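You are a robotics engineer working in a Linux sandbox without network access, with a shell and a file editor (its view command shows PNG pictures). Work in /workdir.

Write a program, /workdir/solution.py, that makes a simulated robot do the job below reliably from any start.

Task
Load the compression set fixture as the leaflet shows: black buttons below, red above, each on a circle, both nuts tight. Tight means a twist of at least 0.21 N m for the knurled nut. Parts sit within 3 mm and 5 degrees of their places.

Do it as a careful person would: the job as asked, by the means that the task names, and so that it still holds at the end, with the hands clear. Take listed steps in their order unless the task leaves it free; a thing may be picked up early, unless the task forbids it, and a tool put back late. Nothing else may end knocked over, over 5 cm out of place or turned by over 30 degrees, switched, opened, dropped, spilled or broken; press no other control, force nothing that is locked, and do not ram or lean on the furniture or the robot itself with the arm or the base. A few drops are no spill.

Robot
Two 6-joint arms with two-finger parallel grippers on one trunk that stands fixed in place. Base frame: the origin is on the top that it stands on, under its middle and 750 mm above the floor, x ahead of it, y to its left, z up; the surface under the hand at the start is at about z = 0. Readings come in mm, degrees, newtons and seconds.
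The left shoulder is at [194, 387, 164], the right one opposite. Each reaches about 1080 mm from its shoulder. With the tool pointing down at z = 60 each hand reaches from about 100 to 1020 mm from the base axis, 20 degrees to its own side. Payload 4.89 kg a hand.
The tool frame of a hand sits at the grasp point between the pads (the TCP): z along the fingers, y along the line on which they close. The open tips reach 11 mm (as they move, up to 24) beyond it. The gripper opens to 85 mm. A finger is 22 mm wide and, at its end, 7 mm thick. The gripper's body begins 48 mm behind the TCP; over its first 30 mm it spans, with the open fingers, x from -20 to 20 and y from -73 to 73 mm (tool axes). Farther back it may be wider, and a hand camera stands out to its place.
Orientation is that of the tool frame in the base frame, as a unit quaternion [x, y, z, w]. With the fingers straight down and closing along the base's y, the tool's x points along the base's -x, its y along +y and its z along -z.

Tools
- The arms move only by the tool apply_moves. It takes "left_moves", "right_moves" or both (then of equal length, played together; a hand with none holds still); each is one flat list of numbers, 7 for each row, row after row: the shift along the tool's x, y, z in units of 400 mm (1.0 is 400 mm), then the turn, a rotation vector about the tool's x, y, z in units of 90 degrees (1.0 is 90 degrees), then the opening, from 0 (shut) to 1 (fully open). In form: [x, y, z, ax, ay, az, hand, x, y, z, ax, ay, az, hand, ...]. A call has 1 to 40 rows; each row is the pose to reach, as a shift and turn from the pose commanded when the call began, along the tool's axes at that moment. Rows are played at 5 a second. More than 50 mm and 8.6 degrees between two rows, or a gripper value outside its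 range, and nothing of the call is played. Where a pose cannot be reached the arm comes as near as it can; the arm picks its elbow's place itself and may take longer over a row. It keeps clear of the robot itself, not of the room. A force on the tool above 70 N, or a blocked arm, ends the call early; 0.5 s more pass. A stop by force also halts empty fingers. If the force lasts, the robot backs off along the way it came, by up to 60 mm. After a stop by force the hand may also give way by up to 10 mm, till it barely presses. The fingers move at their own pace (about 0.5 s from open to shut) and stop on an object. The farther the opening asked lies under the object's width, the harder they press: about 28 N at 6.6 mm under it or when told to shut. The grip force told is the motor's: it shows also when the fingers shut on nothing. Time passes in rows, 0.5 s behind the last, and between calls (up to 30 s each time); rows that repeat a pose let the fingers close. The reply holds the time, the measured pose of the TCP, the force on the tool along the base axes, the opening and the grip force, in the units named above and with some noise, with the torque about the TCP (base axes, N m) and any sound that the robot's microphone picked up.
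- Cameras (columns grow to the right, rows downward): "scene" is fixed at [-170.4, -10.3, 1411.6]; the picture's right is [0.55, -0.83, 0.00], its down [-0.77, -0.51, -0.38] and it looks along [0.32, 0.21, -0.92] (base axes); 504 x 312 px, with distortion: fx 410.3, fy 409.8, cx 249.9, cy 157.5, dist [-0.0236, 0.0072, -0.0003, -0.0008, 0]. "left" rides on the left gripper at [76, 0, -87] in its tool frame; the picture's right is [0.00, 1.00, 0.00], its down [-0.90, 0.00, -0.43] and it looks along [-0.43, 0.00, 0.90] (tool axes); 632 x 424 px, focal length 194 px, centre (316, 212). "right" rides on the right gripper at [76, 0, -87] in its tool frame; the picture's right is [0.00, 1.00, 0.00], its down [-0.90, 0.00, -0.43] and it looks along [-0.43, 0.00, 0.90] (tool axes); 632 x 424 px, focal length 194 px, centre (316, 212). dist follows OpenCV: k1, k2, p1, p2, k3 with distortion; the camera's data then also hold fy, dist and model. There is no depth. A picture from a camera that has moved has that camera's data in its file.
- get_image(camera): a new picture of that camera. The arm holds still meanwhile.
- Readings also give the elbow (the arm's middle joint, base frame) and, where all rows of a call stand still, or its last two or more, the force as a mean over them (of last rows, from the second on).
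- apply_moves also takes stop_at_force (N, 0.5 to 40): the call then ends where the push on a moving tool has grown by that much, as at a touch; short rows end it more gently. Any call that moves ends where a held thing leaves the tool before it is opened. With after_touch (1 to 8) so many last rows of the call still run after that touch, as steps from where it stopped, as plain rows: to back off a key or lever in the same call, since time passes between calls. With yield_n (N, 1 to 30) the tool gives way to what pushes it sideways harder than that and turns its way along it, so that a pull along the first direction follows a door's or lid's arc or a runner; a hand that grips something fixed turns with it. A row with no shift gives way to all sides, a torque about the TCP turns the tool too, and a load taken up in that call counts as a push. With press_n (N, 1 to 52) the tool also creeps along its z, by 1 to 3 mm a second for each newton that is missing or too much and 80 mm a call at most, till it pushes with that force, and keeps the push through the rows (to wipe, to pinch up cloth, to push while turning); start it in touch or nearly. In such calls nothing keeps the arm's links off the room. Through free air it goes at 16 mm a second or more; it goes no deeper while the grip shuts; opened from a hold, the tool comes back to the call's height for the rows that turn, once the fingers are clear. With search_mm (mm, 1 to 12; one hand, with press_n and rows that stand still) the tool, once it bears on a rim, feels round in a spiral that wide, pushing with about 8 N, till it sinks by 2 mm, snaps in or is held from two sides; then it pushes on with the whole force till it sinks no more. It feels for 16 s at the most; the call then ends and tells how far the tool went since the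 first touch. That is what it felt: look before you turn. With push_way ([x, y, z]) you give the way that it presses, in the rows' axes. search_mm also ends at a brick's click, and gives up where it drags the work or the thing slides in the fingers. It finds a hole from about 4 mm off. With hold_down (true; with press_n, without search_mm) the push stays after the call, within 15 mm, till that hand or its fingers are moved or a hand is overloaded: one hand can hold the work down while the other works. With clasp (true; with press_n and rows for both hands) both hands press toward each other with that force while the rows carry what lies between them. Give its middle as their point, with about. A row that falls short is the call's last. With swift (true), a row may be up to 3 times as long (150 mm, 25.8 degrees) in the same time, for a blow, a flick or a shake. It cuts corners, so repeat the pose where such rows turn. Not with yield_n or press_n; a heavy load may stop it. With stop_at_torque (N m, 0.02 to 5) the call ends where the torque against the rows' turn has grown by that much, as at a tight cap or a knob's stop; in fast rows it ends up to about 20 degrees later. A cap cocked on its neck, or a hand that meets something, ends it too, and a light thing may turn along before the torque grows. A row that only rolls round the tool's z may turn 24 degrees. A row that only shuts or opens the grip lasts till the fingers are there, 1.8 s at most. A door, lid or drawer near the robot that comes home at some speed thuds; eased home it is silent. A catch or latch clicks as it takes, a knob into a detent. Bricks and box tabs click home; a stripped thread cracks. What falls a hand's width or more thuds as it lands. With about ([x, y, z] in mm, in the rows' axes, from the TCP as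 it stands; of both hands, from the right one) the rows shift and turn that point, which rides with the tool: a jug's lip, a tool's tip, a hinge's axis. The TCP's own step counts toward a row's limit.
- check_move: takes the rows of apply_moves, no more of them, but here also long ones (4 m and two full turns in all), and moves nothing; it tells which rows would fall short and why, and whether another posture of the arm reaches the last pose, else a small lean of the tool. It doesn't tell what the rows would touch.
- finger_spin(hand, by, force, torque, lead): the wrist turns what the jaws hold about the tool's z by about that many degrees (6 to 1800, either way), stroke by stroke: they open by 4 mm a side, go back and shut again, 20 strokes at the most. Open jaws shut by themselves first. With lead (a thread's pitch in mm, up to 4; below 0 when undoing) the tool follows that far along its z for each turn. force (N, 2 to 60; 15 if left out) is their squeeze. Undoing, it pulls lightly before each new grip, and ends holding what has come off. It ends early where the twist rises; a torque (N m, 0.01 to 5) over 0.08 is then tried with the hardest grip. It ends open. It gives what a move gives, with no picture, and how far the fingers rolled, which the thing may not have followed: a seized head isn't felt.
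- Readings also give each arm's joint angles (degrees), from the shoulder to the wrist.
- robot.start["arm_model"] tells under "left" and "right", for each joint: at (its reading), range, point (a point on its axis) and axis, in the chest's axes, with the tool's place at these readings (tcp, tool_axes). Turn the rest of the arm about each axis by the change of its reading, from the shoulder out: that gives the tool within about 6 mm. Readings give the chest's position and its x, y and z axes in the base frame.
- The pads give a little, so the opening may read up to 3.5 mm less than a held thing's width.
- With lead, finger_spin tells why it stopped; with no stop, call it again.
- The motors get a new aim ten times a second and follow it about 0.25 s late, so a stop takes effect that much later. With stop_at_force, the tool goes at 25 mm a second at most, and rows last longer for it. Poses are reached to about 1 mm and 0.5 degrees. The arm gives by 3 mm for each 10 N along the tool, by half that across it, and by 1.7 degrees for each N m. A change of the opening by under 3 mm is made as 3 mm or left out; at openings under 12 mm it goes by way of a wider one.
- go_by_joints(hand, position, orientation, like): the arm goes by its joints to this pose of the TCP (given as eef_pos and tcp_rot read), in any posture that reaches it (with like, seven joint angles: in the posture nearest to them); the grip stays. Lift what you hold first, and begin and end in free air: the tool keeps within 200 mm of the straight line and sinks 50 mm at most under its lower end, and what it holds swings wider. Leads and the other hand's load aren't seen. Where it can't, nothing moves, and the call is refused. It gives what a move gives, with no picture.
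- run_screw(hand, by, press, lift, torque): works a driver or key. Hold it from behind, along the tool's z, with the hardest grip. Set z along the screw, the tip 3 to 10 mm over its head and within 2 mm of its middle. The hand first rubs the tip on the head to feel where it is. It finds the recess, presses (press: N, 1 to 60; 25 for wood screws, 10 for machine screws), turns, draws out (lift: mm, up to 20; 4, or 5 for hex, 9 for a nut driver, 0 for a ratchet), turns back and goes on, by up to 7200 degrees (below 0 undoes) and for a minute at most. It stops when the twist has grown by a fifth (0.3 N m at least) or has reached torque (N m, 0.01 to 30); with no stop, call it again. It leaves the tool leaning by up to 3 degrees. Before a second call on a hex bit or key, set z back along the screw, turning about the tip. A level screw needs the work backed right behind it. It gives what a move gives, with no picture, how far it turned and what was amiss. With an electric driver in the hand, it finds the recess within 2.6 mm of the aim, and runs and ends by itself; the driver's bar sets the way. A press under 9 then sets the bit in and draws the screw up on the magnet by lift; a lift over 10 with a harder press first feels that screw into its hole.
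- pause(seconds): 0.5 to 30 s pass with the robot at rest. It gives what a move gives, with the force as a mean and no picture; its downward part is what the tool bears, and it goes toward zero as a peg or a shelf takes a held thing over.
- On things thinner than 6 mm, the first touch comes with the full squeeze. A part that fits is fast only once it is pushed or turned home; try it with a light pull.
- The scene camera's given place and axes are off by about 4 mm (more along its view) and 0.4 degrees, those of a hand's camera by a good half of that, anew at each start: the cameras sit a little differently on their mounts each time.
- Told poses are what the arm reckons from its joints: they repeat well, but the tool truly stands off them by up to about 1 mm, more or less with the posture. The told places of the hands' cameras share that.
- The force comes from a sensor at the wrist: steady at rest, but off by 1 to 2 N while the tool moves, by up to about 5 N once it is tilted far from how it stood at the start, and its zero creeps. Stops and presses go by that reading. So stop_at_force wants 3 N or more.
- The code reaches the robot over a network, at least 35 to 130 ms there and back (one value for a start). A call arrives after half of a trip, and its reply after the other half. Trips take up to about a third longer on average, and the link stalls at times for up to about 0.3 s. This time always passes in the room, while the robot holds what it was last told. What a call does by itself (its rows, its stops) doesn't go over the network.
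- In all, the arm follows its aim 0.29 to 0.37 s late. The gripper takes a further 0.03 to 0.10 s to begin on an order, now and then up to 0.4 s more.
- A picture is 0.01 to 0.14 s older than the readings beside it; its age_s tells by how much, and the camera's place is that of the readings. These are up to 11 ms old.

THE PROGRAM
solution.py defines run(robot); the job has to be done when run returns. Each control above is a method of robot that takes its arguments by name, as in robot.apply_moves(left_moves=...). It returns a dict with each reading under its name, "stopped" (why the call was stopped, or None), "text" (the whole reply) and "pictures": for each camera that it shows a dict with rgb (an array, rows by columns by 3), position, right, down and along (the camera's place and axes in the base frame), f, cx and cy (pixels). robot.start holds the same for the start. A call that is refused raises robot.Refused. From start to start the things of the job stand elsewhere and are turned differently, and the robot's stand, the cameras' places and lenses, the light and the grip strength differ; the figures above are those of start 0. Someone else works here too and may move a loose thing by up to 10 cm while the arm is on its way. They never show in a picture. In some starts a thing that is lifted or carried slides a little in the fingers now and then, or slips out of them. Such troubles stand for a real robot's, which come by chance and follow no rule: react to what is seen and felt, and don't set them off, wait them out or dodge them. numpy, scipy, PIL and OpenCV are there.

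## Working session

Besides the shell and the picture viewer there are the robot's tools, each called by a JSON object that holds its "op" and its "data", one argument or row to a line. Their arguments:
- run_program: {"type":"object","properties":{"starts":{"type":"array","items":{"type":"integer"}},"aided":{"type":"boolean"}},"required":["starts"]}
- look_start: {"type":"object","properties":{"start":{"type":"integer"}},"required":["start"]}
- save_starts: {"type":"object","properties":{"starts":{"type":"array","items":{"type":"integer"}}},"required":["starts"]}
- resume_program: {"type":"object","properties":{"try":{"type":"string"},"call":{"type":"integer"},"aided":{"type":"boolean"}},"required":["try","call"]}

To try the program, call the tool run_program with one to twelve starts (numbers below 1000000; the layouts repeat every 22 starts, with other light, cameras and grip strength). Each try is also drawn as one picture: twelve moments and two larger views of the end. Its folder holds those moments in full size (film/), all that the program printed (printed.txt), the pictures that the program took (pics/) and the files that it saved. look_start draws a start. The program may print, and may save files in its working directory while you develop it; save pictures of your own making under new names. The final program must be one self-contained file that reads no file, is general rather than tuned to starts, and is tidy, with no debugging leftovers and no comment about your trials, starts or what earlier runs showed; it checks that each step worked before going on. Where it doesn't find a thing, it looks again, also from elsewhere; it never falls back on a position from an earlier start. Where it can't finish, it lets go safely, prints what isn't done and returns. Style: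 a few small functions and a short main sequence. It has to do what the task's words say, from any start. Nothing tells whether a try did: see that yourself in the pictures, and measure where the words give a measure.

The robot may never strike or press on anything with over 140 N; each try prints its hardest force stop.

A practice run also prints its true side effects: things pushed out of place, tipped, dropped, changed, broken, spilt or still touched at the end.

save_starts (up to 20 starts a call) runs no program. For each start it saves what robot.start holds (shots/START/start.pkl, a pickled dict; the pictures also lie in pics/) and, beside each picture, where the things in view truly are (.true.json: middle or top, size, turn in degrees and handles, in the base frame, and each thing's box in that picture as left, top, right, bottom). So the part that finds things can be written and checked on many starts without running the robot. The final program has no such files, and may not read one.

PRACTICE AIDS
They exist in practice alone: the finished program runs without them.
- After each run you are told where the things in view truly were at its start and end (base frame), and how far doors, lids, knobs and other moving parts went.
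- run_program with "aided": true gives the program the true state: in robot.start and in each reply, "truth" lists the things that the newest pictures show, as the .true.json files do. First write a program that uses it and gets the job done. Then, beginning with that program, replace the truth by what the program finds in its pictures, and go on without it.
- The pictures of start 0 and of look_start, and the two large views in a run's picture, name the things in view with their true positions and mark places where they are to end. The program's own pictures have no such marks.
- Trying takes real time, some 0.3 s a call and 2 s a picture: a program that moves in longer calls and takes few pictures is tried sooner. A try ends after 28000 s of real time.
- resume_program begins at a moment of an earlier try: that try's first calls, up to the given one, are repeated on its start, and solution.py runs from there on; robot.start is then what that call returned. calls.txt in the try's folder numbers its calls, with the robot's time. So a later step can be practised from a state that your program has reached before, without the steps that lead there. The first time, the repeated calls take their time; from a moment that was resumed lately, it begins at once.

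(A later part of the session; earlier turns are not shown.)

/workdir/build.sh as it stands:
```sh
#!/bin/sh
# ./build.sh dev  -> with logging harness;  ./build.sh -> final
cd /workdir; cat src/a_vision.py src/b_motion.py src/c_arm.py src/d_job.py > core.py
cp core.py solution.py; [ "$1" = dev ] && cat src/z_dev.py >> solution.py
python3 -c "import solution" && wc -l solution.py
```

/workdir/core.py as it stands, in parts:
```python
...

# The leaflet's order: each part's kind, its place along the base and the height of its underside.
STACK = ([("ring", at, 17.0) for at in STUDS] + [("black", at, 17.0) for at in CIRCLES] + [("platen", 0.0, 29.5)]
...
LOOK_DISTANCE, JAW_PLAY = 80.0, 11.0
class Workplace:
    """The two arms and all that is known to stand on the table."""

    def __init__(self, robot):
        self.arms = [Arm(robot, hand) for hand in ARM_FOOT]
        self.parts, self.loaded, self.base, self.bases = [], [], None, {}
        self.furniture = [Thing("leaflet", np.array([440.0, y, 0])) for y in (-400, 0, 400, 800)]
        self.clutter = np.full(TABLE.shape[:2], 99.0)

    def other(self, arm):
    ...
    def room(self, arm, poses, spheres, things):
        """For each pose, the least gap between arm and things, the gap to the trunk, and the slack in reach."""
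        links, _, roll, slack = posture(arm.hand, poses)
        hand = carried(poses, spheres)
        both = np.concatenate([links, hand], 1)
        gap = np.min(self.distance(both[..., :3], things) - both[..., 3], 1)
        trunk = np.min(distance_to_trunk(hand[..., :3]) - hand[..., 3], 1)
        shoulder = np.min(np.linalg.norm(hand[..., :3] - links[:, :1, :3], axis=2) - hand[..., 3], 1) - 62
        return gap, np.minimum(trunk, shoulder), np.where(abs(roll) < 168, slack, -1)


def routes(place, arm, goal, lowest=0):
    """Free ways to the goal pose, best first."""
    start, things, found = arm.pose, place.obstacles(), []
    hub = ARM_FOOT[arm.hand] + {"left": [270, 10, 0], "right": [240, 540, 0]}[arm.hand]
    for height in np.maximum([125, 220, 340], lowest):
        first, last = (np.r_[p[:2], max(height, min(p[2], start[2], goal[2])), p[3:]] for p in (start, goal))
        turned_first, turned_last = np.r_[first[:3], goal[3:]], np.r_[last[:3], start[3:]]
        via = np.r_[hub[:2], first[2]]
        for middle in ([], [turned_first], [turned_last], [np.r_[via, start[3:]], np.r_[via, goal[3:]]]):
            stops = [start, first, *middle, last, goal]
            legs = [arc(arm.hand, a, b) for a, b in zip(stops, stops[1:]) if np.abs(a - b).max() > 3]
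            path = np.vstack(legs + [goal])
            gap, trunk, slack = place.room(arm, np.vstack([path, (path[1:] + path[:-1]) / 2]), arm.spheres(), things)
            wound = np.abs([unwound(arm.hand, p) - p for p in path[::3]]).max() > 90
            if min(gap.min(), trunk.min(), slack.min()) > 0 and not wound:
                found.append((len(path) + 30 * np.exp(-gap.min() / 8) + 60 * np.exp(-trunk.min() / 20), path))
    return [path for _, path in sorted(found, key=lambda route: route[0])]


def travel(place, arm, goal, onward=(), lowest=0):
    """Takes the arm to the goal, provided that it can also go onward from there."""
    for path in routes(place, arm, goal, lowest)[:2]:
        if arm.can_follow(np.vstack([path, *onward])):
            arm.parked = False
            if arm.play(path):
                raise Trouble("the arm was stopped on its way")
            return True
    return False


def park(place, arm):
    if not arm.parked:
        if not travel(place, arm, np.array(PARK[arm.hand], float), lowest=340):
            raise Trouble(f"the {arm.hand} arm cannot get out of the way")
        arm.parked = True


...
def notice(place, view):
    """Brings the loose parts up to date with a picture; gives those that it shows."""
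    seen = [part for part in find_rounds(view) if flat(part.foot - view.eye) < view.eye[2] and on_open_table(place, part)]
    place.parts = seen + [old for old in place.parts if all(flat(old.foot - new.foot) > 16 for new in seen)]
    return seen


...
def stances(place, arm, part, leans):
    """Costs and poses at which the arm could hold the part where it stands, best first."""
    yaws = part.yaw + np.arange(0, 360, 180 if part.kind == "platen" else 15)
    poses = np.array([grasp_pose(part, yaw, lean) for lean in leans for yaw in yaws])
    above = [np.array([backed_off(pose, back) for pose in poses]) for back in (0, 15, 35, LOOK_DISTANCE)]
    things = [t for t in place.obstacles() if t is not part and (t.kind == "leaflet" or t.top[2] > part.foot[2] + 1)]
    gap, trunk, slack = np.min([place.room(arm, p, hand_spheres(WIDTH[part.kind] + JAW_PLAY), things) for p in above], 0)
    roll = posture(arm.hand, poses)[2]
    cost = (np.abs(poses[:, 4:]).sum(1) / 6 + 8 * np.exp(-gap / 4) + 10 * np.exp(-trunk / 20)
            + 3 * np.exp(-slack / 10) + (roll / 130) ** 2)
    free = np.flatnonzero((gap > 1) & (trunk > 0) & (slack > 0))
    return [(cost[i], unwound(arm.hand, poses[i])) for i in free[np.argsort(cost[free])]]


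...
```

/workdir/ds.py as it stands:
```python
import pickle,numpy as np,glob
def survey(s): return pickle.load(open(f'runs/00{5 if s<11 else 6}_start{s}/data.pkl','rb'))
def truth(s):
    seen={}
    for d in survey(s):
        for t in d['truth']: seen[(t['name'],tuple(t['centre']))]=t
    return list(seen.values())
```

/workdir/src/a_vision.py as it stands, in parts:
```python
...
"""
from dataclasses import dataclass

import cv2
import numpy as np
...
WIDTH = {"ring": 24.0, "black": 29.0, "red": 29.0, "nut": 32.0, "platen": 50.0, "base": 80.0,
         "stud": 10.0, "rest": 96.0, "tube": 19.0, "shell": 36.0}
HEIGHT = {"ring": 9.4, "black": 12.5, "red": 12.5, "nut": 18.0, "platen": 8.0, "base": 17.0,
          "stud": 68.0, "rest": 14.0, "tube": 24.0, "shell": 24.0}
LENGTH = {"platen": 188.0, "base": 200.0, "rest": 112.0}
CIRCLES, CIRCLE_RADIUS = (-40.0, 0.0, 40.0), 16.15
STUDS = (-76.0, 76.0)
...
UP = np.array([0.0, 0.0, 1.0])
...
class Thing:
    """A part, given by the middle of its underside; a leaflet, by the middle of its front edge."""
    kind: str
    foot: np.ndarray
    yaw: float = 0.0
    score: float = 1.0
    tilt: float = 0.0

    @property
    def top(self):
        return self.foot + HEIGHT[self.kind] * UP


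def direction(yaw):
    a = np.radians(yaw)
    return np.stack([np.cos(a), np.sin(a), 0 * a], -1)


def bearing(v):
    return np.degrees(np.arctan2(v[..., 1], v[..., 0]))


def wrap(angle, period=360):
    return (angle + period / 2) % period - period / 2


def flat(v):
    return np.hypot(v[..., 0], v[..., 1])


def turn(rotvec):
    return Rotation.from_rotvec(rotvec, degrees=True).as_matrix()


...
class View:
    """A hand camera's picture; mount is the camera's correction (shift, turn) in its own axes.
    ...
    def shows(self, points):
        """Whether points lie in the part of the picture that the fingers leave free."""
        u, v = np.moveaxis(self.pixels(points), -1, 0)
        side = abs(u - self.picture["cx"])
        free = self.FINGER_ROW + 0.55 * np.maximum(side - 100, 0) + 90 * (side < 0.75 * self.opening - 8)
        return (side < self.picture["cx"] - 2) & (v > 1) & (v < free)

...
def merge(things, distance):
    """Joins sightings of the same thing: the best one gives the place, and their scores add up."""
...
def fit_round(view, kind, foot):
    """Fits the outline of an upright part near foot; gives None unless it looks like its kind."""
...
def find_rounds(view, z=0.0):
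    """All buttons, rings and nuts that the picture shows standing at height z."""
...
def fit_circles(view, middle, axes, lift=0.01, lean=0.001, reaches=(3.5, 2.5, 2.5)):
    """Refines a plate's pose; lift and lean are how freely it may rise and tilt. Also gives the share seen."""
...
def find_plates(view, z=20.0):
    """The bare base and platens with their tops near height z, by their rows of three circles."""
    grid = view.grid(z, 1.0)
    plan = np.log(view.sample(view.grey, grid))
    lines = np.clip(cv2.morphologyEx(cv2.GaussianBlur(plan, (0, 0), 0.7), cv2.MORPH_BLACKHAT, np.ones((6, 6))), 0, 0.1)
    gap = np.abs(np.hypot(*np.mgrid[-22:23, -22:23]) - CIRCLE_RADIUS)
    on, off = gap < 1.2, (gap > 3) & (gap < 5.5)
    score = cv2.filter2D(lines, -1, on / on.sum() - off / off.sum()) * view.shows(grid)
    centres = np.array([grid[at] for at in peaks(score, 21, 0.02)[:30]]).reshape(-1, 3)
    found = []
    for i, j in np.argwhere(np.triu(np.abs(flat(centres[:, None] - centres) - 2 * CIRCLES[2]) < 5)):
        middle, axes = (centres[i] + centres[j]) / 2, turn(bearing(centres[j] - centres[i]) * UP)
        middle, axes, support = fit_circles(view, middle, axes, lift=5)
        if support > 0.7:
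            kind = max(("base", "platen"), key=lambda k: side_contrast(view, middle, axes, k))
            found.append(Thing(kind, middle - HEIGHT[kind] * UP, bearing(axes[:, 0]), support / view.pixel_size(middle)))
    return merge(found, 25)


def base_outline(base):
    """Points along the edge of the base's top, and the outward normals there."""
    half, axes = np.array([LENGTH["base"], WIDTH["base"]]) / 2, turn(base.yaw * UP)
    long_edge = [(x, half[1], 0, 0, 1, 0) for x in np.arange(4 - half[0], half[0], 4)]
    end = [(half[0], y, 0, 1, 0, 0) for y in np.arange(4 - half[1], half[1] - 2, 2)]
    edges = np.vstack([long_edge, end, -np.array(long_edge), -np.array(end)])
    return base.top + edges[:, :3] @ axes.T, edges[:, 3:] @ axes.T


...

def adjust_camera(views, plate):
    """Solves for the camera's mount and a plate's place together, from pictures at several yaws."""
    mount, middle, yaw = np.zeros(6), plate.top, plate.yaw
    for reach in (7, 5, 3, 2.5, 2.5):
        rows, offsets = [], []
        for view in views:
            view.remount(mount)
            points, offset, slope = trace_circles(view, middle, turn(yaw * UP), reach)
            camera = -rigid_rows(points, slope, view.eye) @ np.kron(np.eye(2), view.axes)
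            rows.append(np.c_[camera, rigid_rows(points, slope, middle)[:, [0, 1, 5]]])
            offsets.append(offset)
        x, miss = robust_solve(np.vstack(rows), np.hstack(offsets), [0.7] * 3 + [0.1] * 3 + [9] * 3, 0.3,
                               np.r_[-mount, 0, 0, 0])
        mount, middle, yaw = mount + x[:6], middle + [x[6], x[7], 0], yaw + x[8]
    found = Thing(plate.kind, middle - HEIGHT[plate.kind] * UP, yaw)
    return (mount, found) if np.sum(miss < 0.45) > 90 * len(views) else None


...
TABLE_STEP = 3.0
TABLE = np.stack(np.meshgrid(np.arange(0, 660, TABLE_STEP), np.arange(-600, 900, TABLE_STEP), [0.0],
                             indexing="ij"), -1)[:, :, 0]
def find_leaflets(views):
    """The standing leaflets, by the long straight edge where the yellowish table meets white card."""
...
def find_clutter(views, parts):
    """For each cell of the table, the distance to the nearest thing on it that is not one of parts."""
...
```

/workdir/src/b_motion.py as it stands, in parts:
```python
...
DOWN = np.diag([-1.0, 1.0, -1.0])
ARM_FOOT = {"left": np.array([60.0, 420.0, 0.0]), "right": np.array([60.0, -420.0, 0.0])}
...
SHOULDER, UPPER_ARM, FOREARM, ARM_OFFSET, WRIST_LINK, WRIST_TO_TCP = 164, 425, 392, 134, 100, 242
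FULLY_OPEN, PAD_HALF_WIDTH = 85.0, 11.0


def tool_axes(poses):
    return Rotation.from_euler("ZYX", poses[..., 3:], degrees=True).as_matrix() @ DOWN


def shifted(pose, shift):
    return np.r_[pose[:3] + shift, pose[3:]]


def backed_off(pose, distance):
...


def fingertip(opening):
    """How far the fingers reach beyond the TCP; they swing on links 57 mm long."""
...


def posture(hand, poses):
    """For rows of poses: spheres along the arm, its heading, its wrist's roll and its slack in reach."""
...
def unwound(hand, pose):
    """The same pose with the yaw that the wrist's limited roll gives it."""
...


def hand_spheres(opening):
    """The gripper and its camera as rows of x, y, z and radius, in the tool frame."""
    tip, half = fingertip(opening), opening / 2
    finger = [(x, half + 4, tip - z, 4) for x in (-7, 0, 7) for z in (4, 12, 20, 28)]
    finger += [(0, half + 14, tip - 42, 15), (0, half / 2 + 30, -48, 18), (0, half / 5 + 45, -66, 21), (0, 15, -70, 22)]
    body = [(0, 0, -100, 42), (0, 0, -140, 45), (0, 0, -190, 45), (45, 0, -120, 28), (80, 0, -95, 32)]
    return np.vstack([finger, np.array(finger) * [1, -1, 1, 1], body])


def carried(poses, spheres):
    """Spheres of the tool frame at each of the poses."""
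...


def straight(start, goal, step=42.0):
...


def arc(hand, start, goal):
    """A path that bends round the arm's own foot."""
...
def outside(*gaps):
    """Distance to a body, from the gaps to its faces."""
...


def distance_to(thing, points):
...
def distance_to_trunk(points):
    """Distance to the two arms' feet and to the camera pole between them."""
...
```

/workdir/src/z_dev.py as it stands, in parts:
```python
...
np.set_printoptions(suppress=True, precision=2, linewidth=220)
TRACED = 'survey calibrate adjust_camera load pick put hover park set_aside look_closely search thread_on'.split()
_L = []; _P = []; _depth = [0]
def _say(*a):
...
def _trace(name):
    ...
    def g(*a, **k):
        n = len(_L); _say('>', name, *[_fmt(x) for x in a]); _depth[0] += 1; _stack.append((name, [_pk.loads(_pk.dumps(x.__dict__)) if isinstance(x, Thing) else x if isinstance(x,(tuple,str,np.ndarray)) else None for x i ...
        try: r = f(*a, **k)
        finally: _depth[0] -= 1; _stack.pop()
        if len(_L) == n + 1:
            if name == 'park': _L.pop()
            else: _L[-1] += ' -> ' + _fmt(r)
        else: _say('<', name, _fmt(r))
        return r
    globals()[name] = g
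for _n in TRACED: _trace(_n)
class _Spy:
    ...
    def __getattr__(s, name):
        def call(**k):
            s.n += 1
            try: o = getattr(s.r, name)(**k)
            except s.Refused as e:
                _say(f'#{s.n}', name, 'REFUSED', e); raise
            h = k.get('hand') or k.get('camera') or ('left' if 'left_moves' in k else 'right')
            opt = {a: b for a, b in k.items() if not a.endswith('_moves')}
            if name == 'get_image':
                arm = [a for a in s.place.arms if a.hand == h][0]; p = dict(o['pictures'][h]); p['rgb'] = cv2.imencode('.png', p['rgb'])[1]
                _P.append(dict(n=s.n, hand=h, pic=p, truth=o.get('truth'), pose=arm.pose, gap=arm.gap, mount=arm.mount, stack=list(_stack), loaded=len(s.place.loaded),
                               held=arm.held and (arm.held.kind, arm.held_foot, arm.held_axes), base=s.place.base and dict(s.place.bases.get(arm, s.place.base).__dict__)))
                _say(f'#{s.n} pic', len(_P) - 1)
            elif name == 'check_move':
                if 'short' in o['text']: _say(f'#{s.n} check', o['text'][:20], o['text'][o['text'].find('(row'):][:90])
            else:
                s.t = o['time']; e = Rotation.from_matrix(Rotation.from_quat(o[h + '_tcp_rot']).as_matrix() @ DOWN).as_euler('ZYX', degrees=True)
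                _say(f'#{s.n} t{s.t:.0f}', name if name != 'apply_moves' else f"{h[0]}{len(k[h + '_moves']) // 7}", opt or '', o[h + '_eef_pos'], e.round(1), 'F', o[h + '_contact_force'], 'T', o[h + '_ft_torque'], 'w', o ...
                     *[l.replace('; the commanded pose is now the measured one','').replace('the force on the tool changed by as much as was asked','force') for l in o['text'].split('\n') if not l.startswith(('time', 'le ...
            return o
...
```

```bash
cd /workdir && cp -r src src_old1 && python3 - <<'E'
import re
s=open('src/a_vision.py').read()
a=s.index('def base_outline'); b=s.index('def adjust_camera')
s=s[:a]+s[b:]
s=s.replace("    score: float = 1.0\n    tilt: float = 0.0\n","    score: float = 1.0\n")
s=s.replace("from dataclasses import dataclass\n","from dataclasses import dataclass\nfrom itertools import chain, combinations\n")
s=s.replace("middle, axes, support = fit_circles(view, middle, axes, lift=5)","middle, axes, support = fit_circles(view, middle, axes, lift=5, lean=2)")
open('src/a_vision.py','w').write(s)
s=open('src/b_motion.py').read()
s=s.replace("FULLY_OPEN, PAD_HALF_WIDTH = 85.0, 11.0\n","FULLY_OPEN, PAD_HALF_WIDTH = 85.0, 11.0\nYAW = np.eye(6)[3]\n")
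s=s.replace('''def hand_spheres(opening):''','''def pose_of(hand, position, axes):
    return unwound(hand, np.r_[position, Rotation.from_matrix(axes @ DOWN).as_euler("ZYX", degrees=True)])


def hand_spheres(opening):''')
open('src/b_motion.py','w').write(s)
E
cat > src/c_arm.py <<'E'


# ---------------------------------------------------------------- moving an arm

class Trouble(Exception):
    """A step that did not work."""


class Arm:
    """One arm with its latest readings, its camera and what it holds."""

    def __init__(self, robot, hand):
        self.robot, self.hand = robot, hand
        self.opening, self.mount, self.parked = FULLY_OPEN, np.zeros(6), False
        self.held = self.held_foot = self.held_axes = None
        self.read(robot.start)

    def read(self, reply):
        self.axes = Rotation.from_quat(reply[f"{self.hand}_tcp_rot"]).as_matrix()
        self.pose = pose_of(self.hand, reply[f"{self.hand}_eef_pos"], self.axes)
        self.gap = reply[f"{self.hand}_opening"]
        return reply

    def rows(self, path):
        turns = Rotation.from_matrix(self.axes.T @ tool_axes(path)).as_rotvec(degrees=True)
        for before, this in zip(turns, turns[1:]):
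            if np.linalg.norm(this - before) > 180:
                this -= 360 * this / np.linalg.norm(this)
        shifts = (path[:, :3] - self.pose[:3]) @ self.axes
        rows = np.c_[shifts / 400, turns / 90, np.full(len(path), self.opening / FULLY_OPEN)]
        return {f"{self.hand}_moves": rows.ravel().tolist()}

    def play(self, path, rest=2, **options):
        """Follows the path and rests at its end; tells whether it was stopped on the way."""
        path = np.vstack([path] + [path[-1]] * rest)
        for piece in np.array_split(path, -(-len(path) // 24)):
            stopped = self.read(self.robot.apply_moves(**self.rows(piece), **options))["stopped"]
            if self.held and not -5 < self.gap - WIDTH[self.held.kind] < 2:
                kind, self.held = self.held.kind, None
                raise Trouble(f"a {kind} did not stay in the hand")
            if stopped:
                return True
        return False

    def go(self, goal, step=42.0, **options):
        return self.play(straight(self.pose, goal, step), **options)

    def can_follow(self, path):
        """Asks the robot whether it reaches every pose without meeting itself."""
        some = path[np.unique(np.linspace(0, len(path) - 1, 40).round().astype(int))]
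        try:
            return "fall short" not in self.robot.check_move(**self.rows(some))["text"]
        except self.robot.Refused:
            return False

    def look(self):
        picture = self.robot.get_image(camera=self.hand)["pictures"][self.hand]
        return View(picture, self.pose[:3], self.gap, self.mount)

    def grip(self, part):
        """Shuts the jaws on the part and notes where in the hand it lies; the jaws centre it."""
        self.held, self.opening = part, WIDTH[part.kind] - 8
        self.play(self.pose[None], rest=3)
        self.held_foot = (part.foot - self.pose[:3]) @ self.axes * [1, 0, 1]
        self.held_axes = self.axes.T @ turn(part.yaw * UP)

    def release(self):
        self.held, self.opening = None, min(self.gap + JAW_PLAY, FULLY_OPEN)
        self.play(self.pose[None], rest=3)

    def spheres(self):
        if self.held is None:
            return hand_spheres(self.opening)
        length, width = (size.get(self.held.kind, WIDTH[self.held.kind]) for size in (LENGTH, WIDTH))
        body = np.stack(np.meshgrid(np.linspace(4 - length / 2, length / 2 - 4, int(length // 12)),
                                    [4 - width / 2, 0, width / 2 - 4], [4]), -1).reshape(-1, 3)
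        return np.vstack([hand_spheres(self.gap), np.insert(self.held_foot + body @ self.held_axes.T, 3, 4, 1)])
E
sed -i 's/^FULLY_OPEN, PAD_HALF_WIDTH = 85.0, 11.0/FULLY_OPEN, JAW_PLAY, PAD_HALF_WIDTH = 85.0, 11.0, 11.0/' src/b_motion.py
cat > src/d_job.py <<'E'


# ---------------------------------------------------------------- the workplace

# The leaflet's order: each part's kind, its place along the base and the height of its underside.
STACK = ([("ring", at, 17.0) for at in STUDS] + [("black", at, 17.0) for at in CIRCLES] + [("platen", 0.0, 29.5)]
         + [("ring", at, 37.5) for at in STUDS] + [("red", at, 37.5) for at in CIRCLES] + [("platen", 0.0, 50.0)]
         + [("nut", at, 66.0) for at in STUDS])
PARK = {"left": (-351, 669, 430, 165, 0, 0), "right": (437, -286, 400, 0, 0, 0)}
LOOKOUTS = {"left": [(390, 450, 220, 0), (380, 620, 220, 0), (170, 660, 220, 60)],
            "right": [(530, 80, 330, 0), (350, 20, 220, 0), (190, 60, 220, 0), (200, 240, 220, 0), (370, 290, 220, 0)]}
LOOKOUT_CHANGES = [(0, 0, 0, 0), (30, 50, -50, 50), (30, -50, -50, -50)]
LOOK_DISTANCE = 80.0


class Workplace:
    """The two arms and all that is known to stand on the table."""

    def __init__(self, robot):
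        self.arms = [Arm(robot, hand) for hand in ARM_FOOT]
        self.parts, self.loaded, self.base, self.barred = [], [], None, set()
        self.furniture = [Thing("leaflet", np.array([440.0, y, 0])) for y in (-400, 0, 400, 800)]
        self.clutter = np.full(TABLE.shape[:2], 99.0)

    def other(self, arm):
        return self.arms[arm is self.arms[0]]

    def working_arm(self):
        return min(self.arms, key=lambda arm: arm.parked)

    def seat(self, step):
        kind, along, height = step
        return Thing(kind, self.base.foot + along * direction(self.base.yaw) + height * UP, self.base.yaw)

    def fixture(self):
        steps = [("base", 0, 0)] + [("stud", at, 0) for at in STUDS] + self.loaded
        return [self.seat(step) for step in steps] if self.base else []

    def deck(self):
        """The fixture's uppermost plate."""
        return [thing for thing in self.fixture() if thing.kind in LENGTH][-1]

    def obstacles(self):
        return self.parts + self.furniture + self.fixture()

    def loose(self, kind):
        return [part for part in self.parts if part.kind == kind]

    def lacks(self, kind):
        return len(self.loose(kind)) < sum(step[0] == kind for step in STACK[len(self.loaded):])

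    def distance(self, points, things):
        cells = np.moveaxis(points[..., :2] - TABLE[0, 0, :2], -1, 0) / TABLE_STEP
        clutter = outside(ndimage.map_coordinates(self.clutter, cells, order=1, cval=99) - 2, points[..., 2] - 28)
        return np.min([clutter] + [distance_to(thing, points) for thing in things], 0)

    def room(self, arm, poses, spheres, things):
        """For each pose, the least gap between arm and things, the gap to the trunk, and the slack in reach."""
        links, _, roll, slack = posture(arm.hand, poses)
        hand = carried(poses, spheres)
        both = np.concatenate([links, hand], 1)
        gap = np.min(self.distance(both[..., :3], things) - both[..., 3], 1)
        trunk = np.min(distance_to_trunk(hand[..., :3]) - hand[..., 3], 1)
        shoulder = np.min(np.linalg.norm(hand[..., :3] - links[:, :1, :3], axis=2) - hand[..., 3], 1) - 62
        return gap, np.minimum(trunk, shoulder), np.where(abs(roll) < 168, slack, -1)


def routes(place, arm, goal):
    """Free ways to the goal pose, best first."""
    start, things, found = arm.pose, place.obstacles(), []
    hub = ARM_FOOT[arm.hand] + {"left": [270, 10, 0], "right": [240, 540, 0]}[arm.hand]
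    for height in (125, 220, 340):
        first, last = (np.r_[pose[:2], max(height, pose[2]), pose[3:]] for pose in (start, goal))
        turned_first, turned_last = np.r_[first[:3], goal[3:]], np.r_[last[:3], start[3:]]
        via = np.r_[hub[:2], height]
        for middle in ([], [turned_first], [turned_last], [np.r_[via, start[3:]], np.r_[via, goal[3:]]]):
            stops = [start, first, *middle, last, goal]
            legs = [arc(arm.hand, a, b) for a, b in zip(stops, stops[1:]) if np.abs(a - b).max() > 3]
            path = np.vstack(legs + [goal])
            gap, trunk, slack = place.room(arm, np.vstack([path, (path[1:] + path[:-1]) / 2]), arm.spheres(), things)
            wound = np.abs([unwound(arm.hand, pose) - pose for pose in path[::3]]).max() > 90
            if min(gap.min(), trunk.min(), slack.min()) > 0 and not wound:
                found.append((len(path) + 30 * np.exp(-gap.min() / 8) + 60 * np.exp(-trunk.min() / 20), path))
    return [path for _, path in sorted(found, key=lambda route: route[0])]


def travel(place, arm, goal, onward=()):
    """Takes the arm to the goal, provided that it can also go onward from there."""
    for path in routes(place, arm, goal)[:3]:
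        if arm.can_follow(np.vstack([path, *onward])):
            arm.parked = False
            if arm.play(path):
                raise Trouble("the arm was stopped on its way")
            return True
    return False


def park(place, arm):
    if not (arm.parked or travel(place, arm, np.array(PARK[arm.hand], float))):
        raise Trouble(f"the {arm.hand} arm cannot get out of the way")
    arm.parked = True


# ---------------------------------------------------------------- finding things

def views_from(place, arm, lookouts):
    """Pictures from those of the lookouts (x, y, z and yaw) that the arm reaches."""
    park(place, place.other(arm))
    for lookout in lookouts:
        if travel(place, arm, unwound(arm.hand, np.r_[lookout, 0, 0])):
            yield arm.look()


def views_of_table(place, change):
    for arm in sorted(place.arms, key=lambda arm: arm.parked):
        arm.opening = FULLY_OPEN
        yield from views_from(place, arm, np.add(LOOKOUTS[arm.hand], change))


def views_of(place, arm, spot):
    """Pictures of a spot: from where the hand is, then from other sides."""
    yield arm.look()
    yaws = arm.pose[3] + np.array([90, -90, 0, 180, 45, -45])
    yield from views_from(place, arm, np.c_[spot + 45 * direction(yaws) + 110 * UP, yaws])


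def survey(place):
    """Finds the base, the parts and whatever else stands on the table."""
    views = []
    for change in LOOKOUT_CHANGES:
        views += views_of_table(place, change)
        plates = merge([plate for view in views for plate in find_plates(view)], 25)
        bases = [Thing("base", plate.foot * [1, 1, 0], plate.yaw) for plate in plates if plate.kind == "base"]
        place.parts = [plate for plate in plates if plate.kind == "platen"]
        if bases and not place.lacks("platen"):
            break
    if not bases:
        raise Trouble("the fixture's base was not found")
    place.base = bases[0]
    place.furniture = find_leaflets(views) + [Thing("rest", part.foot * [1, 1, 0], part.yaw) for part in place.parts]
    place.parts += [part for part in merge([p for view in views for p in find_rounds(view)], 16) if is_loose(place, part)]
    place.clutter = find_clutter(views, place.parts)


def calibrate(place, arm):
    """Finds the camera's true mount by looking at the base, or else at a platen, from all round."""
    on_rest = [Thing("platen", np.r_[part.foot[:2], HEIGHT["rest"]], part.yaw) for part in place.loose("platen")]
    for plate in [place.base] + on_rest:
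        heading = posture(arm.hand, np.r_[plate.top, 0, 0, 0][None])[1][0]
        turns = ((0, 200), (-135, 125), (-45, 125), (45, 125), (135, 125), (135, 200))
        views = list(views_from(place, arm, [np.r_[plate.foot[:2], z, heading + roll] for roll, z in turns]))
        result = len(views) > 2 and adjust_camera(views, plate)
        if result:
            arm.mount = result[0]
            place.base = result[1] if plate is place.base else place.base
            return


def is_loose(place, part):
    """Whether a round part could stand as it was seen, on the table or on a plate, and is not yet loaded."""
    others = [thing for thing in place.obstacles() if thing.kind in LENGTH or thing.kind == "leaflet"] + place.fixture()
    borne = part.foot[2] == 0 or any(distance_to(thing, part.foot - UP) < 0 for thing in others)
    return borne and all(distance_to(thing, part.foot + 9 * UP) > 8 for thing in others)


def notice(place, view):
    """Brings the loose parts up to date with a picture; gives those that it shows."""
    levels = {0.0} | {round(plate.top[2], 1) for plate in [place.deck()] + place.loose("platen") if view.shows(plate.top)}
    seen = [part for z in levels for part in find_rounds(view, z) if is_loose(place, part)]
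    seen += [plate for plate in find_plates(view, 15.0) if plate.kind == "platen" and flat(plate.foot - place.base.foot) > 40]
    seen = merge([part for part in seen if flat(part.foot - view.eye) < view.eye[2]], 16)
    place.parts = seen + [old for old in place.parts if all(flat(old.foot - new.foot) > 16 for new in seen)]
    return seen


def search(place, kind):
    """Looks round the hand, then over the whole table, till no part of the kind is lacking."""
    arm = place.working_arm()
    nearby = views_of(place, arm, arm.pose[:3] * [1, 1, 0])
    for view in chain(nearby, *(views_of_table(place, change) for change in LOOKOUT_CHANGES)):
        notice(place, view)
        if not place.lacks(kind):
            return


def see_fixture(place, view):
    """Takes the base's place from the circles or the two rings on its uppermost plate, if the picture shows them."""
    z = place.deck().top[2]
    fits = [fit_circles(view, np.r_[plate.foot[:2], z], turn(plate.yaw * UP))
            for plate in find_plates(view, z) if abs(plate.top[2] - z) < 2.5]
    rings = [part.foot for part in find_rounds(view, z) if part.kind == "ring"]
    marks = [(middle, axes[:, 0]) for middle, axes, _ in fits]
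    marks += [((a + b) / 2, a - b) for a, b in combinations(rings, 2) if abs(flat(a - b) - 2 * STUDS[1]) < 2.5]
    for middle, along in marks[:1]:
        place.base = Thing("base", middle * [1, 1, 0], place.base.yaw + wrap(bearing(along) - place.base.yaw, 180))
    return bool(marks)


def see_held_platen(arm):
    """Finds how the platen lies in the hand; it may have slid down or tipped."""
    view, axes = arm.look(), arm.axes @ arm.held_axes
    top = arm.pose[:3] + arm.axes @ arm.held_foot + HEIGHT["platen"] * axes[:, 2]
    fits = [fit_circles(view, top - slide * UP, axes, 5, 5, (7, 5, 3, 2.5, 2.5)) for slide in (0, 4, 8, 12)]
    top, axes, support = max(fits, key=lambda fit: fit[2])
    if support > 0.55:
        arm.held_foot, arm.held_axes = (top - HEIGHT["platen"] * axes[:, 2] - arm.pose[:3]) @ arm.axes, arm.axes.T @ axes


# ---------------------------------------------------------------- picking

UPRIGHT = (0, 0)
LEANS = [UPRIGHT] + [(sign * pitch, 0) for pitch in (12, 24, 36, 48) for sign in (-1, 1)]
SPIN_SWEEP = range(-150, 46, 15)


def grasp_pose(part, yaw, lean, tips=1.5):
    """The pose at which the shut fingers hold the part where it stands, their tips so far above its underside."""
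    pose = np.r_[part.foot, yaw, lean]
    axes, pitch = tool_axes(pose), np.radians(lean[0])
    end = tips + PAD_HALF_WIDTH * abs(np.sin(pitch))
    towards_corner = np.clip(15 * pitch, -8, 8) * np.cos(pitch) * direction(yaw)
    return shifted(pose, end * UP - towards_corner - fingertip(WIDTH[part.kind] - 2) * axes[:, 2])


def stances(place, arm, part, lean):
    """Costs and poses at which the arm could hold the part where it stands, best first."""
    yaws = part.yaw + np.arange(0, 360, 180 if part.kind == "platen" else 15)
    poses = np.array([unwound(arm.hand, grasp_pose(part, yaw, lean)) for yaw in yaws])
    above = [np.array([backed_off(pose, back) for pose in poses]) for back in (0, 15, 35, LOOK_DISTANCE)]
    things = [t for t in place.obstacles() if t.kind == "leaflet"
              or t.top[2] > part.foot[2] + 3 and (t.kind != part.kind or flat(t.foot - part.foot) > 8)]
    gap, trunk, slack = np.min([place.room(arm, p, hand_spheres(WIDTH[part.kind] + JAW_PLAY), things) for p in above], 0)
    cost = (np.abs(lean).sum() / 6 + 8 * np.exp(-gap / 4) + 10 * np.exp(-trunk / 20) + 3 * np.exp(-slack / 10)
            + (posture(arm.hand, poses)[2] / 130) ** 2 + abs(poses[:, 3] - arm.pose[3]) / 400 + 4 * arm.parked)
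    free = np.flatnonzero((gap > 1) & (trunk > 0) & (slack > 0))
    return [(cost[i], poses[i]) for i in free[np.argsort(cost[free])]]


def seat_stances(place, arm, seat, lean):
    """The stances at a seat; a nut wants an upright hand with room to turn."""
    if (arm, lean) in place.barred or seat.kind == "nut" and lean != UPRIGHT:
        return []
    ways = stances(place, arm, seat, lean)
    if seat.kind == "nut":
        free = np.array([pose[3] for _, pose in ways])
        ways = [(cost + 2 * sum(abs(free - pose[3] - by).min() > 1 for by in SPIN_SWEEP), pose) for cost, pose in ways]
    return sorted(ways, key=lambda way: way[0])


def hover(place, arm, poses):
    """Takes the arm to a look's distance before the first of the poses that it can reach, and gives that pose."""
    park(place, place.other(arm))
    for pose in poses[:30]:
        start = backed_off(pose, LOOK_DISTANCE)
        if np.abs(start - arm.pose).max() < 8 or travel(place, arm, start, onward=[straight(start, pose, 20)]):
            return pose
    return None


def choose_grip(place, step):
    """Brings a hand before a part for the step; grips that cannot also reach the seat come last."""
    plans = []
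    for arm in place.arms:
        onward = {lean: seat_stances(place, arm, place.seat(step), lean) for lean in LEANS}
        for part in place.loose(step[0]):
            on_fixture = distance_to(place.deck(), part.foot) < 1
            ways = [(cost + (onward[lean][0][0] if onward[lean] else 40) - 50 * on_fixture, pose)
                    for lean in LEANS for cost, pose in stances(place, arm, part, lean)[:8]]
            plans += [(sorted(ways, key=lambda way: way[0]), arm, part, onward)] if ways else []
    for ways, arm, part, onward in sorted(plans, key=lambda plan: plan[0][0][0]):
        arm.opening = WIDTH[part.kind] + JAW_PLAY
        pose = hover(place, arm, [pose for _, pose in ways])
        if pose is not None:
            return arm, part, pose, bool(onward[tuple(pose[4:])])
    raise Trouble(f"no {step[0]} was found within reach")


def look_closely(place, arm, part):
    """The part as the hand's camera now shows it."""
    place.parts.remove(part)
    for view in views_of(place, arm, part.foot):
        for seen in notice(place, view):
            if seen.kind == part.kind and flat(seen.foot - part.foot) < 8:
                return seen
        if not place.lacks(part.kind):
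            break
    raise Trouble(f"a {part.kind} is not where it was")


def fetch(place, step):
    """Picks up a part for the step; gives the arm that holds it and the hand's lean."""
    if place.lacks(step[0]):
        search(place, step[0])
    arm, part, pose, direct = choose_grip(place, step)
    part, lean = look_closely(place, arm, part), tuple(pose[4:])
    yaw = pose[3] + wrap(part.yaw - pose[3], 180) if part.kind == "platen" else pose[3]
    pose = grasp_pose(part, yaw, lean, tips=-5 if part.kind == "platen" and part.foot[2] > 11 and direct else 1.5)
    if hover(place, arm, [pose]) is None:
        raise Trouble(f"a {part.kind} cannot be reached")
    place.parts.remove(part)
    arm.go(backed_off(pose, 26))
    if arm.go(pose, step=5, stop_at_force=8):
        raise Trouble(f"something is in the way of a {part.kind}")
    arm.grip(part)
    arm.go(backed_off(pose, LOOK_DISTANCE))
    return arm, lean


# ---------------------------------------------------------------- placing

SLIDE = 12.0  # how far down a part may have slid in the fingers
PECKS = np.vstack([np.zeros((3, 3)), 1.2 * direction(np.arange(0, 360, 60)), 2.4 * direction(np.arange(0, 360, 40))])


def pose_for(arm, seat, pose):
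    """The pose near the given one that stands the held part on the seat."""
    yaw = bearing((tool_axes(pose) @ arm.held_axes)[:, 0])
    yaw += wrap(seat.yaw - yaw, 180) if seat.kind == "platen" else 0
    axes = turn(yaw * UP) @ arm.held_axes.T
    return pose_of(arm.hand, seat.foot - axes @ arm.held_foot, axes)


def pecks(arm, pose):
    """Lowers the held part on a stud's end again and again, round about the pose; yields how far it sank."""
    height = SLIDE
    for offset in PECKS:
        arm.go(shifted(pose, offset + height * UP))
        for _ in range(2):
            if not arm.go(shifted(pose, offset - 6 * UP), step=1, stop_at_force=6):
                break
        sunk = pose[2] - arm.pose[2]
        height = max(-sunk, 0) + 3
        yield sunk


def takes_thread(arm):
    """Turns the held nut under light pressure, and tries it with a pull."""
    arm.go(arm.pose - 120 * YAW, press_n=4)
    return arm.go(shifted(arm.pose, 8 * UP), step=1, stop_at_force=9)


def lower(arm, pose):
    """Lowers the held part till it rests on something, at about the pose."""
    arm.go(shifted(pose, SLIDE * UP), step=4, stop_at_force=8)
    for _ in range(3):
        if not arm.go(shifted(pose, -4 * UP), step=1.5, stop_at_force=5):
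            raise Trouble(f"a {arm.held.kind} found nothing to rest on")
        if arm.pose[2] < pose[2] + 1.5:
            return
    if arm.pose[2] > pose[2] + SLIDE + 3:
        raise Trouble(f"a {arm.held.kind} does not go down")


def put(arm, seat, pose, on_stud=False):
    """From its hover, the hand brings the part to the seat, lets go and backs off."""
    if seat.kind == "platen":
        see_held_platen(arm)
    pose = pose_for(arm, seat, pose)
    if on_stud:
        tries = pecks(arm, shifted(pose, (HEIGHT["stud"] - seat.foot[2]) * UP))
        if not any(takes_thread(arm) if seat.kind == "nut" else sunk > 3.5 for sunk in tries):
            raise Trouble(f"a {seat.kind} does not go on its stud")
        pose = np.r_[arm.pose[:2], pose[2], arm.pose[3], pose[4:]]
    else:
        arm.go(shifted(pose, (SLIDE + 10) * UP))
    if not (on_stud and seat.kind == "nut"):
        lower(arm, pose)
    arm.release()
    arm.go(backed_off(pose, LOOK_DISTANCE))


def hover_at_seat(place, arm, step, lean):
    seat = place.seat(step)
    pose = hover(place, arm, [pose_for(arm, seat, pose) for _, pose in seat_stances(place, arm, seat, lean)])
    if pose is None:
        place.barred.add((arm, lean))
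        raise Trouble(f"the seat of a {seat.kind} cannot be reached")
    return pose


def deliver(place, step, arm, lean):
    """Puts the held part on its seat, as the fixture now stands, and checks that it sits there."""
    hover_at_seat(place, arm, step, lean)
    any(see_fixture(place, view) for view in views_of(place, arm, place.deck().top))
    seat = place.seat(step)
    put(arm, seat, hover_at_seat(place, arm, step, lean), on_stud=seat.kind in ("ring", "platen", "nut"))
    place.loaded.append(step)
    part, fixture_seen = seat if seat.kind == "platen" else None, False
    for view in views_of(place, arm, place.deck().top):
        part, fixture_seen = part or fit_round(view, seat.kind, seat.foot), see_fixture(place, view) or fixture_seen
        if part and fixture_seen:
            break
    if seat.kind in ("black", "red", "ring") and flat((part or seat).foot - place.seat(step).foot) > 2:
        place.loaded.pop()
        raise Trouble(f"a {seat.kind} is off its place")


def free_spots(place, kind):
    """Places on the table, between the arms, with room for a part and the fingers; score is that room."""
    cells = TABLE[::5, ::5].reshape(-1, 3)
    cells = cells[(flat(cells - ARM_FOOT["left"]) > 275) & (flat(cells - ARM_FOOT["right"]) < 880)
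                  & (abs(cells[:, 0] - 290) < 140) & (cells[:, 1] > -40)]
    for yaw in range(0, 180, 15) if kind == "platen" else [0]:
        spine = np.linspace(-1, 1, 9)[:, None, None] * direction(yaw) * (LENGTH.get(kind, WIDTH[kind]) - WIDTH[kind] / 2) / 2
        rooms = place.distance(cells + spine + UP, place.obstacles()).min(0) - WIDTH[kind] / 2
        yield from (Thing(kind, cell, yaw, room) for cell, room in zip(cells, rooms) if room > 12)


def set_aside(place, arm):
    """Puts the held part where the other arm reaches it too, or else back where it was."""
    part, lean = arm.held, tuple(np.round(arm.pose[4:] / 12) * 12)
    tips_clear = part.kind != "platen" or arm.held_foot[2] > fingertip(arm.gap)
    spots = sorted(free_spots(place, part.kind), key=lambda spot: flat(spot.foot - arm.pose[:3]) / 20 - min(spot.score, 45))
    shared = (spot for spot in spots[:80] if tips_clear and stances(place, place.other(arm), spot, UPRIGHT))
    for spot in chain(shared, [part]):
        pose = hover(place, arm, [pose_for(arm, spot, pose) for _, pose in stances(place, arm, spot, lean)[:3]])
        if pose is not None:
            put(arm, spot, pose)
            place.parts.append(spot)
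            return
    raise Trouble(f"there is no free spot for a {part.kind}")


def regroup(place):
    """After a step that failed: lifts the hand clear, empties it and takes a fresh look."""
    arm = place.working_arm()
    rise = max(125 - arm.pose[2], 0)
    if arm.held:
        arm.go(shifted(arm.pose, rise * UP), step=5, stop_at_force=25)
        set_aside(place, arm)
    else:
        arm.release()
        arm.go(backed_off(arm.pose, min(rise, LOOK_DISTANCE)))
    notice(place, arm.look())


def load(place, step):
    """Brings one part to its seat, beginning anew after a mishap or to change the grip."""
    place.barred.clear()
    for tries_left in reversed(range(8)):
        try:
            return deliver(place, step, *fetch(place, step))
        except Trouble:
            if not tries_left:
                raise
        try:
            regroup(place)
        except Trouble:
            regroup(place)


# ---------------------------------------------------------------- tightening

PITCH, TWIST = 1.5, 0.3  # the studs' pitch, and the twist in N m that the nuts are tightened to


def spin(place, step):
    """Runs a nut down by its knurl; gives its new height and whether it was tight already."""
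    seat = place.seat(step)
    plans = [(seat_stances(place, arm, seat, UPRIGHT), arm) for arm in place.arms]
    for ways, arm in sorted((plan for plan in plans if plan[0]), key=lambda plan: plan[0][0][0]):
        arm.opening = WIDTH["nut"] + JAW_PLAY
        pose = hover(place, arm, [pose for _, pose in ways])
        if pose is not None:
            break
    else:
        raise Trouble("a nut cannot be reached")
    pose = grasp_pose(fit_round(arm.look(), "nut", seat.foot) or seat, pose[3], UPRIGHT, tips=5)
    arm.go(backed_off(pose, 26))
    arm.go(pose, step=5, stop_at_force=8)
    reply = arm.read(arm.robot.finger_spin(hand=arm.hand, by=1700, lead=PITCH, torque=TWIST))
    rolled = abs(float(re.search(r"fingers rolled: (\S+)", reply["text"])[1]))
    arm.go(backed_off(arm.pose, LOOK_DISTANCE))
    return step[2] - PITCH * rolled / 360, "torque asked" in reply["text"] and rolled < 60


def tighten(place):
    """Works the two nuts by turns, so that the platens stay level, till neither turns any more."""
    place.barred.clear()
    tight = []
    for i in [-1, -2] * 7:
        height, unmoved = spin(place, place.loaded[i])
        place.loaded[i] = (*place.loaded[i][:2], height)
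        tight.append(unmoved)
        if tight[-2:] == [True, True]:
            return
    raise Trouble("the nuts do not come tight")


# ---------------------------------------------------------------- the job

def stand_back(place):
    """Sets down whatever is still held and takes the hands away."""
    arm = place.working_arm()
    if arm.held:
        arm.go(np.r_[arm.pose[:2], 15, arm.pose[3:]], step=3, stop_at_force=6)
    arm.release()
    arm.go(backed_off(arm.pose, max(150 - arm.pose[2], 0)))
    park(place, arm)


def run(robot):
    place = Workplace(robot)
    try:
        survey(place)
        for arm in reversed(place.arms):
            calibrate(place, arm)
        for step in STACK:
            load(place, step)
        tighten(place)
    except (Trouble, robot.Refused) as trouble:
        print(f"Not finished, with {len(place.loaded)} of {len(STACK)} parts on the fixture: {trouble}.")
    with suppress(Trouble, robot.Refused):
        stand_back(place)
E
sed -i 's/^from dataclasses import dataclass/import re\nfrom contextlib import suppress\nfrom dataclasses import dataclass/' src/a_vision.py
python3 - <<'E'
s=open('/workdir/src/z_dev.py').read()
s=s.replace("TRACED = 'survey calibrate adjust_camera load pick put hover park set_aside look_closely search thread_on'.split()","TRACED = 'survey calibrate adjust_camera load fetch deliver put hover park set_aside look_closely search regroup see_fixture see_held_platen takes_thread lower spin stand_back'.split()")
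s=s.replace("        try: r = f(*a, **k)\n","        try: r = f(*a, **k)\n        except Trouble as e:\n            if not getattr(e,'told',0): _say('!! TROUBLE', e); e.told = 1\n            raise\n")
s=s.replace("        if len(_L) == n + 1:","        if name == 'see_fixture' and r: r0 = r; r = a[0].base\n        if name == 'see_held_platen': _say('held', a[0].held_foot, Rotation.from_matrix(a[0].axes @ a[0].held_axes).as_euler('ZYX', degrees=True))\n        if len(_L) == n + 1:")
s=s.replace("        return r\n    globals()","        return bool(r) if name == 'see_fixture' else r\n    globals()")
s=s.replace("dict(s.place.bases.get(arm, s.place.base).__dict__)","dict(s.place.base.__dict__)")
s=s.replace("            h = k.get('hand')","            if name == 'finger_spin' and not hasattr(_Spy, 'k'): _Spy.k = 1; _say([(a, b) for a, b in o.items() if not a.startswith(('left', 'right', 'text', 'pictures', 'truth','chest'))])\n            h = k.get('hand')")
open('/workdir/src/z_dev.py','w').write(s)
E
./build.sh dev; cat t1.py
```

```text
1114 solution.py
import sys,time; sys.path.insert(0,'src')
from a_vision import *
from ds import *
np.set_printoptions(suppress=True,precision=2,linewidth=200)
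N={'ring':'spacer ring','black':'set button','red':'set button','nut':'knurled nut','base':'fixture base','platen':'platen'}
stats={k:[] for k in N}
for s in range(22):
    T=truth(s); V=[View(d['pic'],85,np.zeros(6)) for d in survey(s)]; t0=time.time()
    F=[]
    for i,v in enumerate(V):
        for t in find_rounds(v)+find_plates(v): t.view=i; F.append(t)
    L=find_leaflets(V); l=[t for t in T if t['name']=='leaflet'][0]
    e=np.array(l['centre'])*[1,1,0]-96.5*direction(l['yaw']+90)
    print(s,round(time.time()-t0,1),'leaf',e[:2].round(),l['yaw']+90,[(t.foot[:2].round().tolist(),int(t.yaw),round(float(t.score),2)) for t in L])
    hits={id(t):0 for t in T}
    for f in F:
        if f.kind not in N: continue
        m=[t for t in T if t['name']==N[f.kind] and flat(f.foot-t['centre'])<13]
        if m: hits[id(m[0])]+=1; stats[f.kind].append(np.hstack(f.dbg))
        else: print('   false',f.kind,f.view,f.foot.round(),np.hstack(f.dbg))
    for t in T:
        if t['name'] in N.values() and hits[id(t)]<1: print('   weak',t['name'],t['centre'],hits[id(t)])
for k,v in stats.items(): print(k,len(v)); print(np.percentile(v,[0,5,50,95,100],axis=0).T)
```

```bash
cd /workdir && cat > t12.py <<'E'
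# offline: survey on stored pictures + planning per layout
import core,time,sys,pickle
from core import *
from ds import *
np.set_printoptions(suppress=True,precision=1,linewidth=200)
class R:
    start={f'{h}_{k}':v for h,p in(('left',[282,761,304]),('right',[470,59,279])) for k,v in(('eef_pos',p),('tcp_rot',[0,1,0,0]),('opening',85))}
def build(s):
    place=Workplace(R()); V=[View(d['pic'],np.array(d['pos'],float),85,np.zeros(6)) for d in survey_(s)]
    core.views_of_table=lambda p,c: V if c==(0,0,0,0) else print('   extra round') or []
    core.survey(place); return place
import ds; survey_=ds.survey
if __name__=='__main__':
  out={}
  for s in range(22):
    t=time.time(); place=build(s); T=truth(s)
    err=[min(flat(p.foot-x['centre']) for x in T) for p in place.parts+[place.base]]
    print(s,f'{time.time()-t:.1f}s',{k:len(place.loose(k)) for k in('ring','black','red','nut','platen')},'maxerr',round(max(err),1),'platen z',[round(p.foot[2],1) for p in place.loose('platen')],'base yaw',round(place.base.yaw))
    out[s]=(place.base,place.parts,place.furniture,place.clutter)
  pickle.dump(out,open('places.pkl','wb'))
E
python3 t12.py
```

```text
0 4.2s {'ring': 4, 'black': 3, 'red': 3, 'nut': 2, 'platen': 2} maxerr 133.6 platen z [np.float64(15.3), np.float64(15.4)] base yaw 90
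1 4.0s {'ring': 4, 'black': 3, 'red': 3, 'nut': 1, 'platen': 2} maxerr 135.4 platen z [np.float64(19.2), np.float64(19.1)] base yaw -71
2 3.9s {'ring': 4, 'black': 3, 'red': 3, 'nut': 2, 'platen': 2} maxerr 133.4 platen z [np.float64(14.8), np.float64(14.5)] base yaw -90
3 3.9s {'ring': 4, 'black': 3, 'red': 3, 'nut': 2, 'platen': 2} maxerr 131.1 platen z [np.float64(12.9), np.float64(13.4)] base yaw -90
4 4.0s {'ring': 5, 'black': 3, 'red': 3, 'nut': 2, 'platen': 2} maxerr 139.3 platen z [np.float64(16.8), np.float64(17.2)] base yaw -90
5 3.9s {'ring': 4, 'black': 3, 'red': 3, 'nut': 2, 'platen': 2} maxerr 130.0 platen z [np.float64(18.6), np.float64(18.3)] base yaw -91
6 4.1s {'ring': 4, 'black': 3, 'red': 3, 'nut': 2, 'platen': 2} maxerr 133.8 platen z [np.float64(15.4), np.float64(15.4)] base yaw -35
7 3.9s {'ring': 4, 'black': 3, 'red': 3, 'nut': 2, 'platen': 2} maxerr 131.5 platen z [np.float64(11.7), np.float64(11.6)] base yaw -155
8 3.9s {'ring': 4, 'black': 3, 'red': 3, 'nut': 2, 'platen': 2} maxerr 140.7 platen z [np.float64(13.5), np.float64(13.9)] base yaw -167
9 4.0s {'ring': 4, 'black': 3, 'red': 3, 'nut': 2, 'platen': 2} maxerr 136.8 platen z [np.float64(12.8), np.float64(12.7)] base yaw 93
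10 3.9s {'ring': 4, 'black': 3, 'red': 3, 'nut': 2, 'platen': 2} maxerr 132.6 platen z [np.float64(12.4), np.float64(12.3)] base yaw 90
11 4.0s {'ring': 4, 'black': 3, 'red': 3, 'nut': 2, 'platen': 2} maxerr 134.6 platen z [np.float64(10.6), np.float64(10.6)] base yaw 11
12 4.0s {'ring': 4, 'black': 3, 'red': 3, 'nut': 2, 'platen': 2} maxerr 134.5 platen z [np.float64(13.8), np.float64(13.9)] base yaw -92
13 3.9s {'ring': 4, 'black': 3, 'red': 3, 'nut': 2, 'platen': 2} maxerr 137.0 platen z [np.float64(10.4), np.float64(10.4)] base yaw 105
14 4.0s {'ring': 4, 'black': 3, 'red': 3, 'nut': 2, 'platen': 2} maxerr 134.9 platen z [np.float64(11.1), np.float64(11.0)] base yaw 90
15 3.9s {'ring': 4, 'black': 3, 'red': 3, 'nut': 2, 'platen': 2} maxerr 134.8 platen z [np.float64(10.5), np.float64(10.2)] base yaw 96
16 4.0s {'ring': 4, 'black': 3, 'red': 3, 'nut': 2, 'platen': 2} maxerr 138.5 platen z [np.float64(17.5), np.float64(17.4)] base yaw -90
17 4.0s {'ring': 3, 'black': 3, 'red': 3, 'nut': 2, 'platen': 2} maxerr 138.3 platen z [np.float64(18.1), np.float64(18.2)] base yaw 84
18 4.0s {'ring': 3, 'black': 3, 'red': 3, 'nut': 2, 'platen': 2} maxerr 134.8 platen z [np.float64(11.3), np.float64(11.3)] base yaw 90
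19 4.0s {'ring': 4, 'black': 3, 'red': 3, 'nut': 2, 'platen': 2} maxerr 138.9 platen z [np.float64(12.9), np.float64(12.7)] base yaw 90
20 4.0s {'ring': 4, 'black': 3, 'red': 3, 'nut': 2, 'platen': 2} maxerr 137.9 platen z [np.float64(13.3), np.float64(13.1)] base yaw -90
21 3.9s {'ring': 4, 'black': 3, 'red': 3, 'nut': 2, 'platen': 2} maxerr 135.1 platen z [np.float64(16.2), np.float64(16.3)] base yaw -90
```

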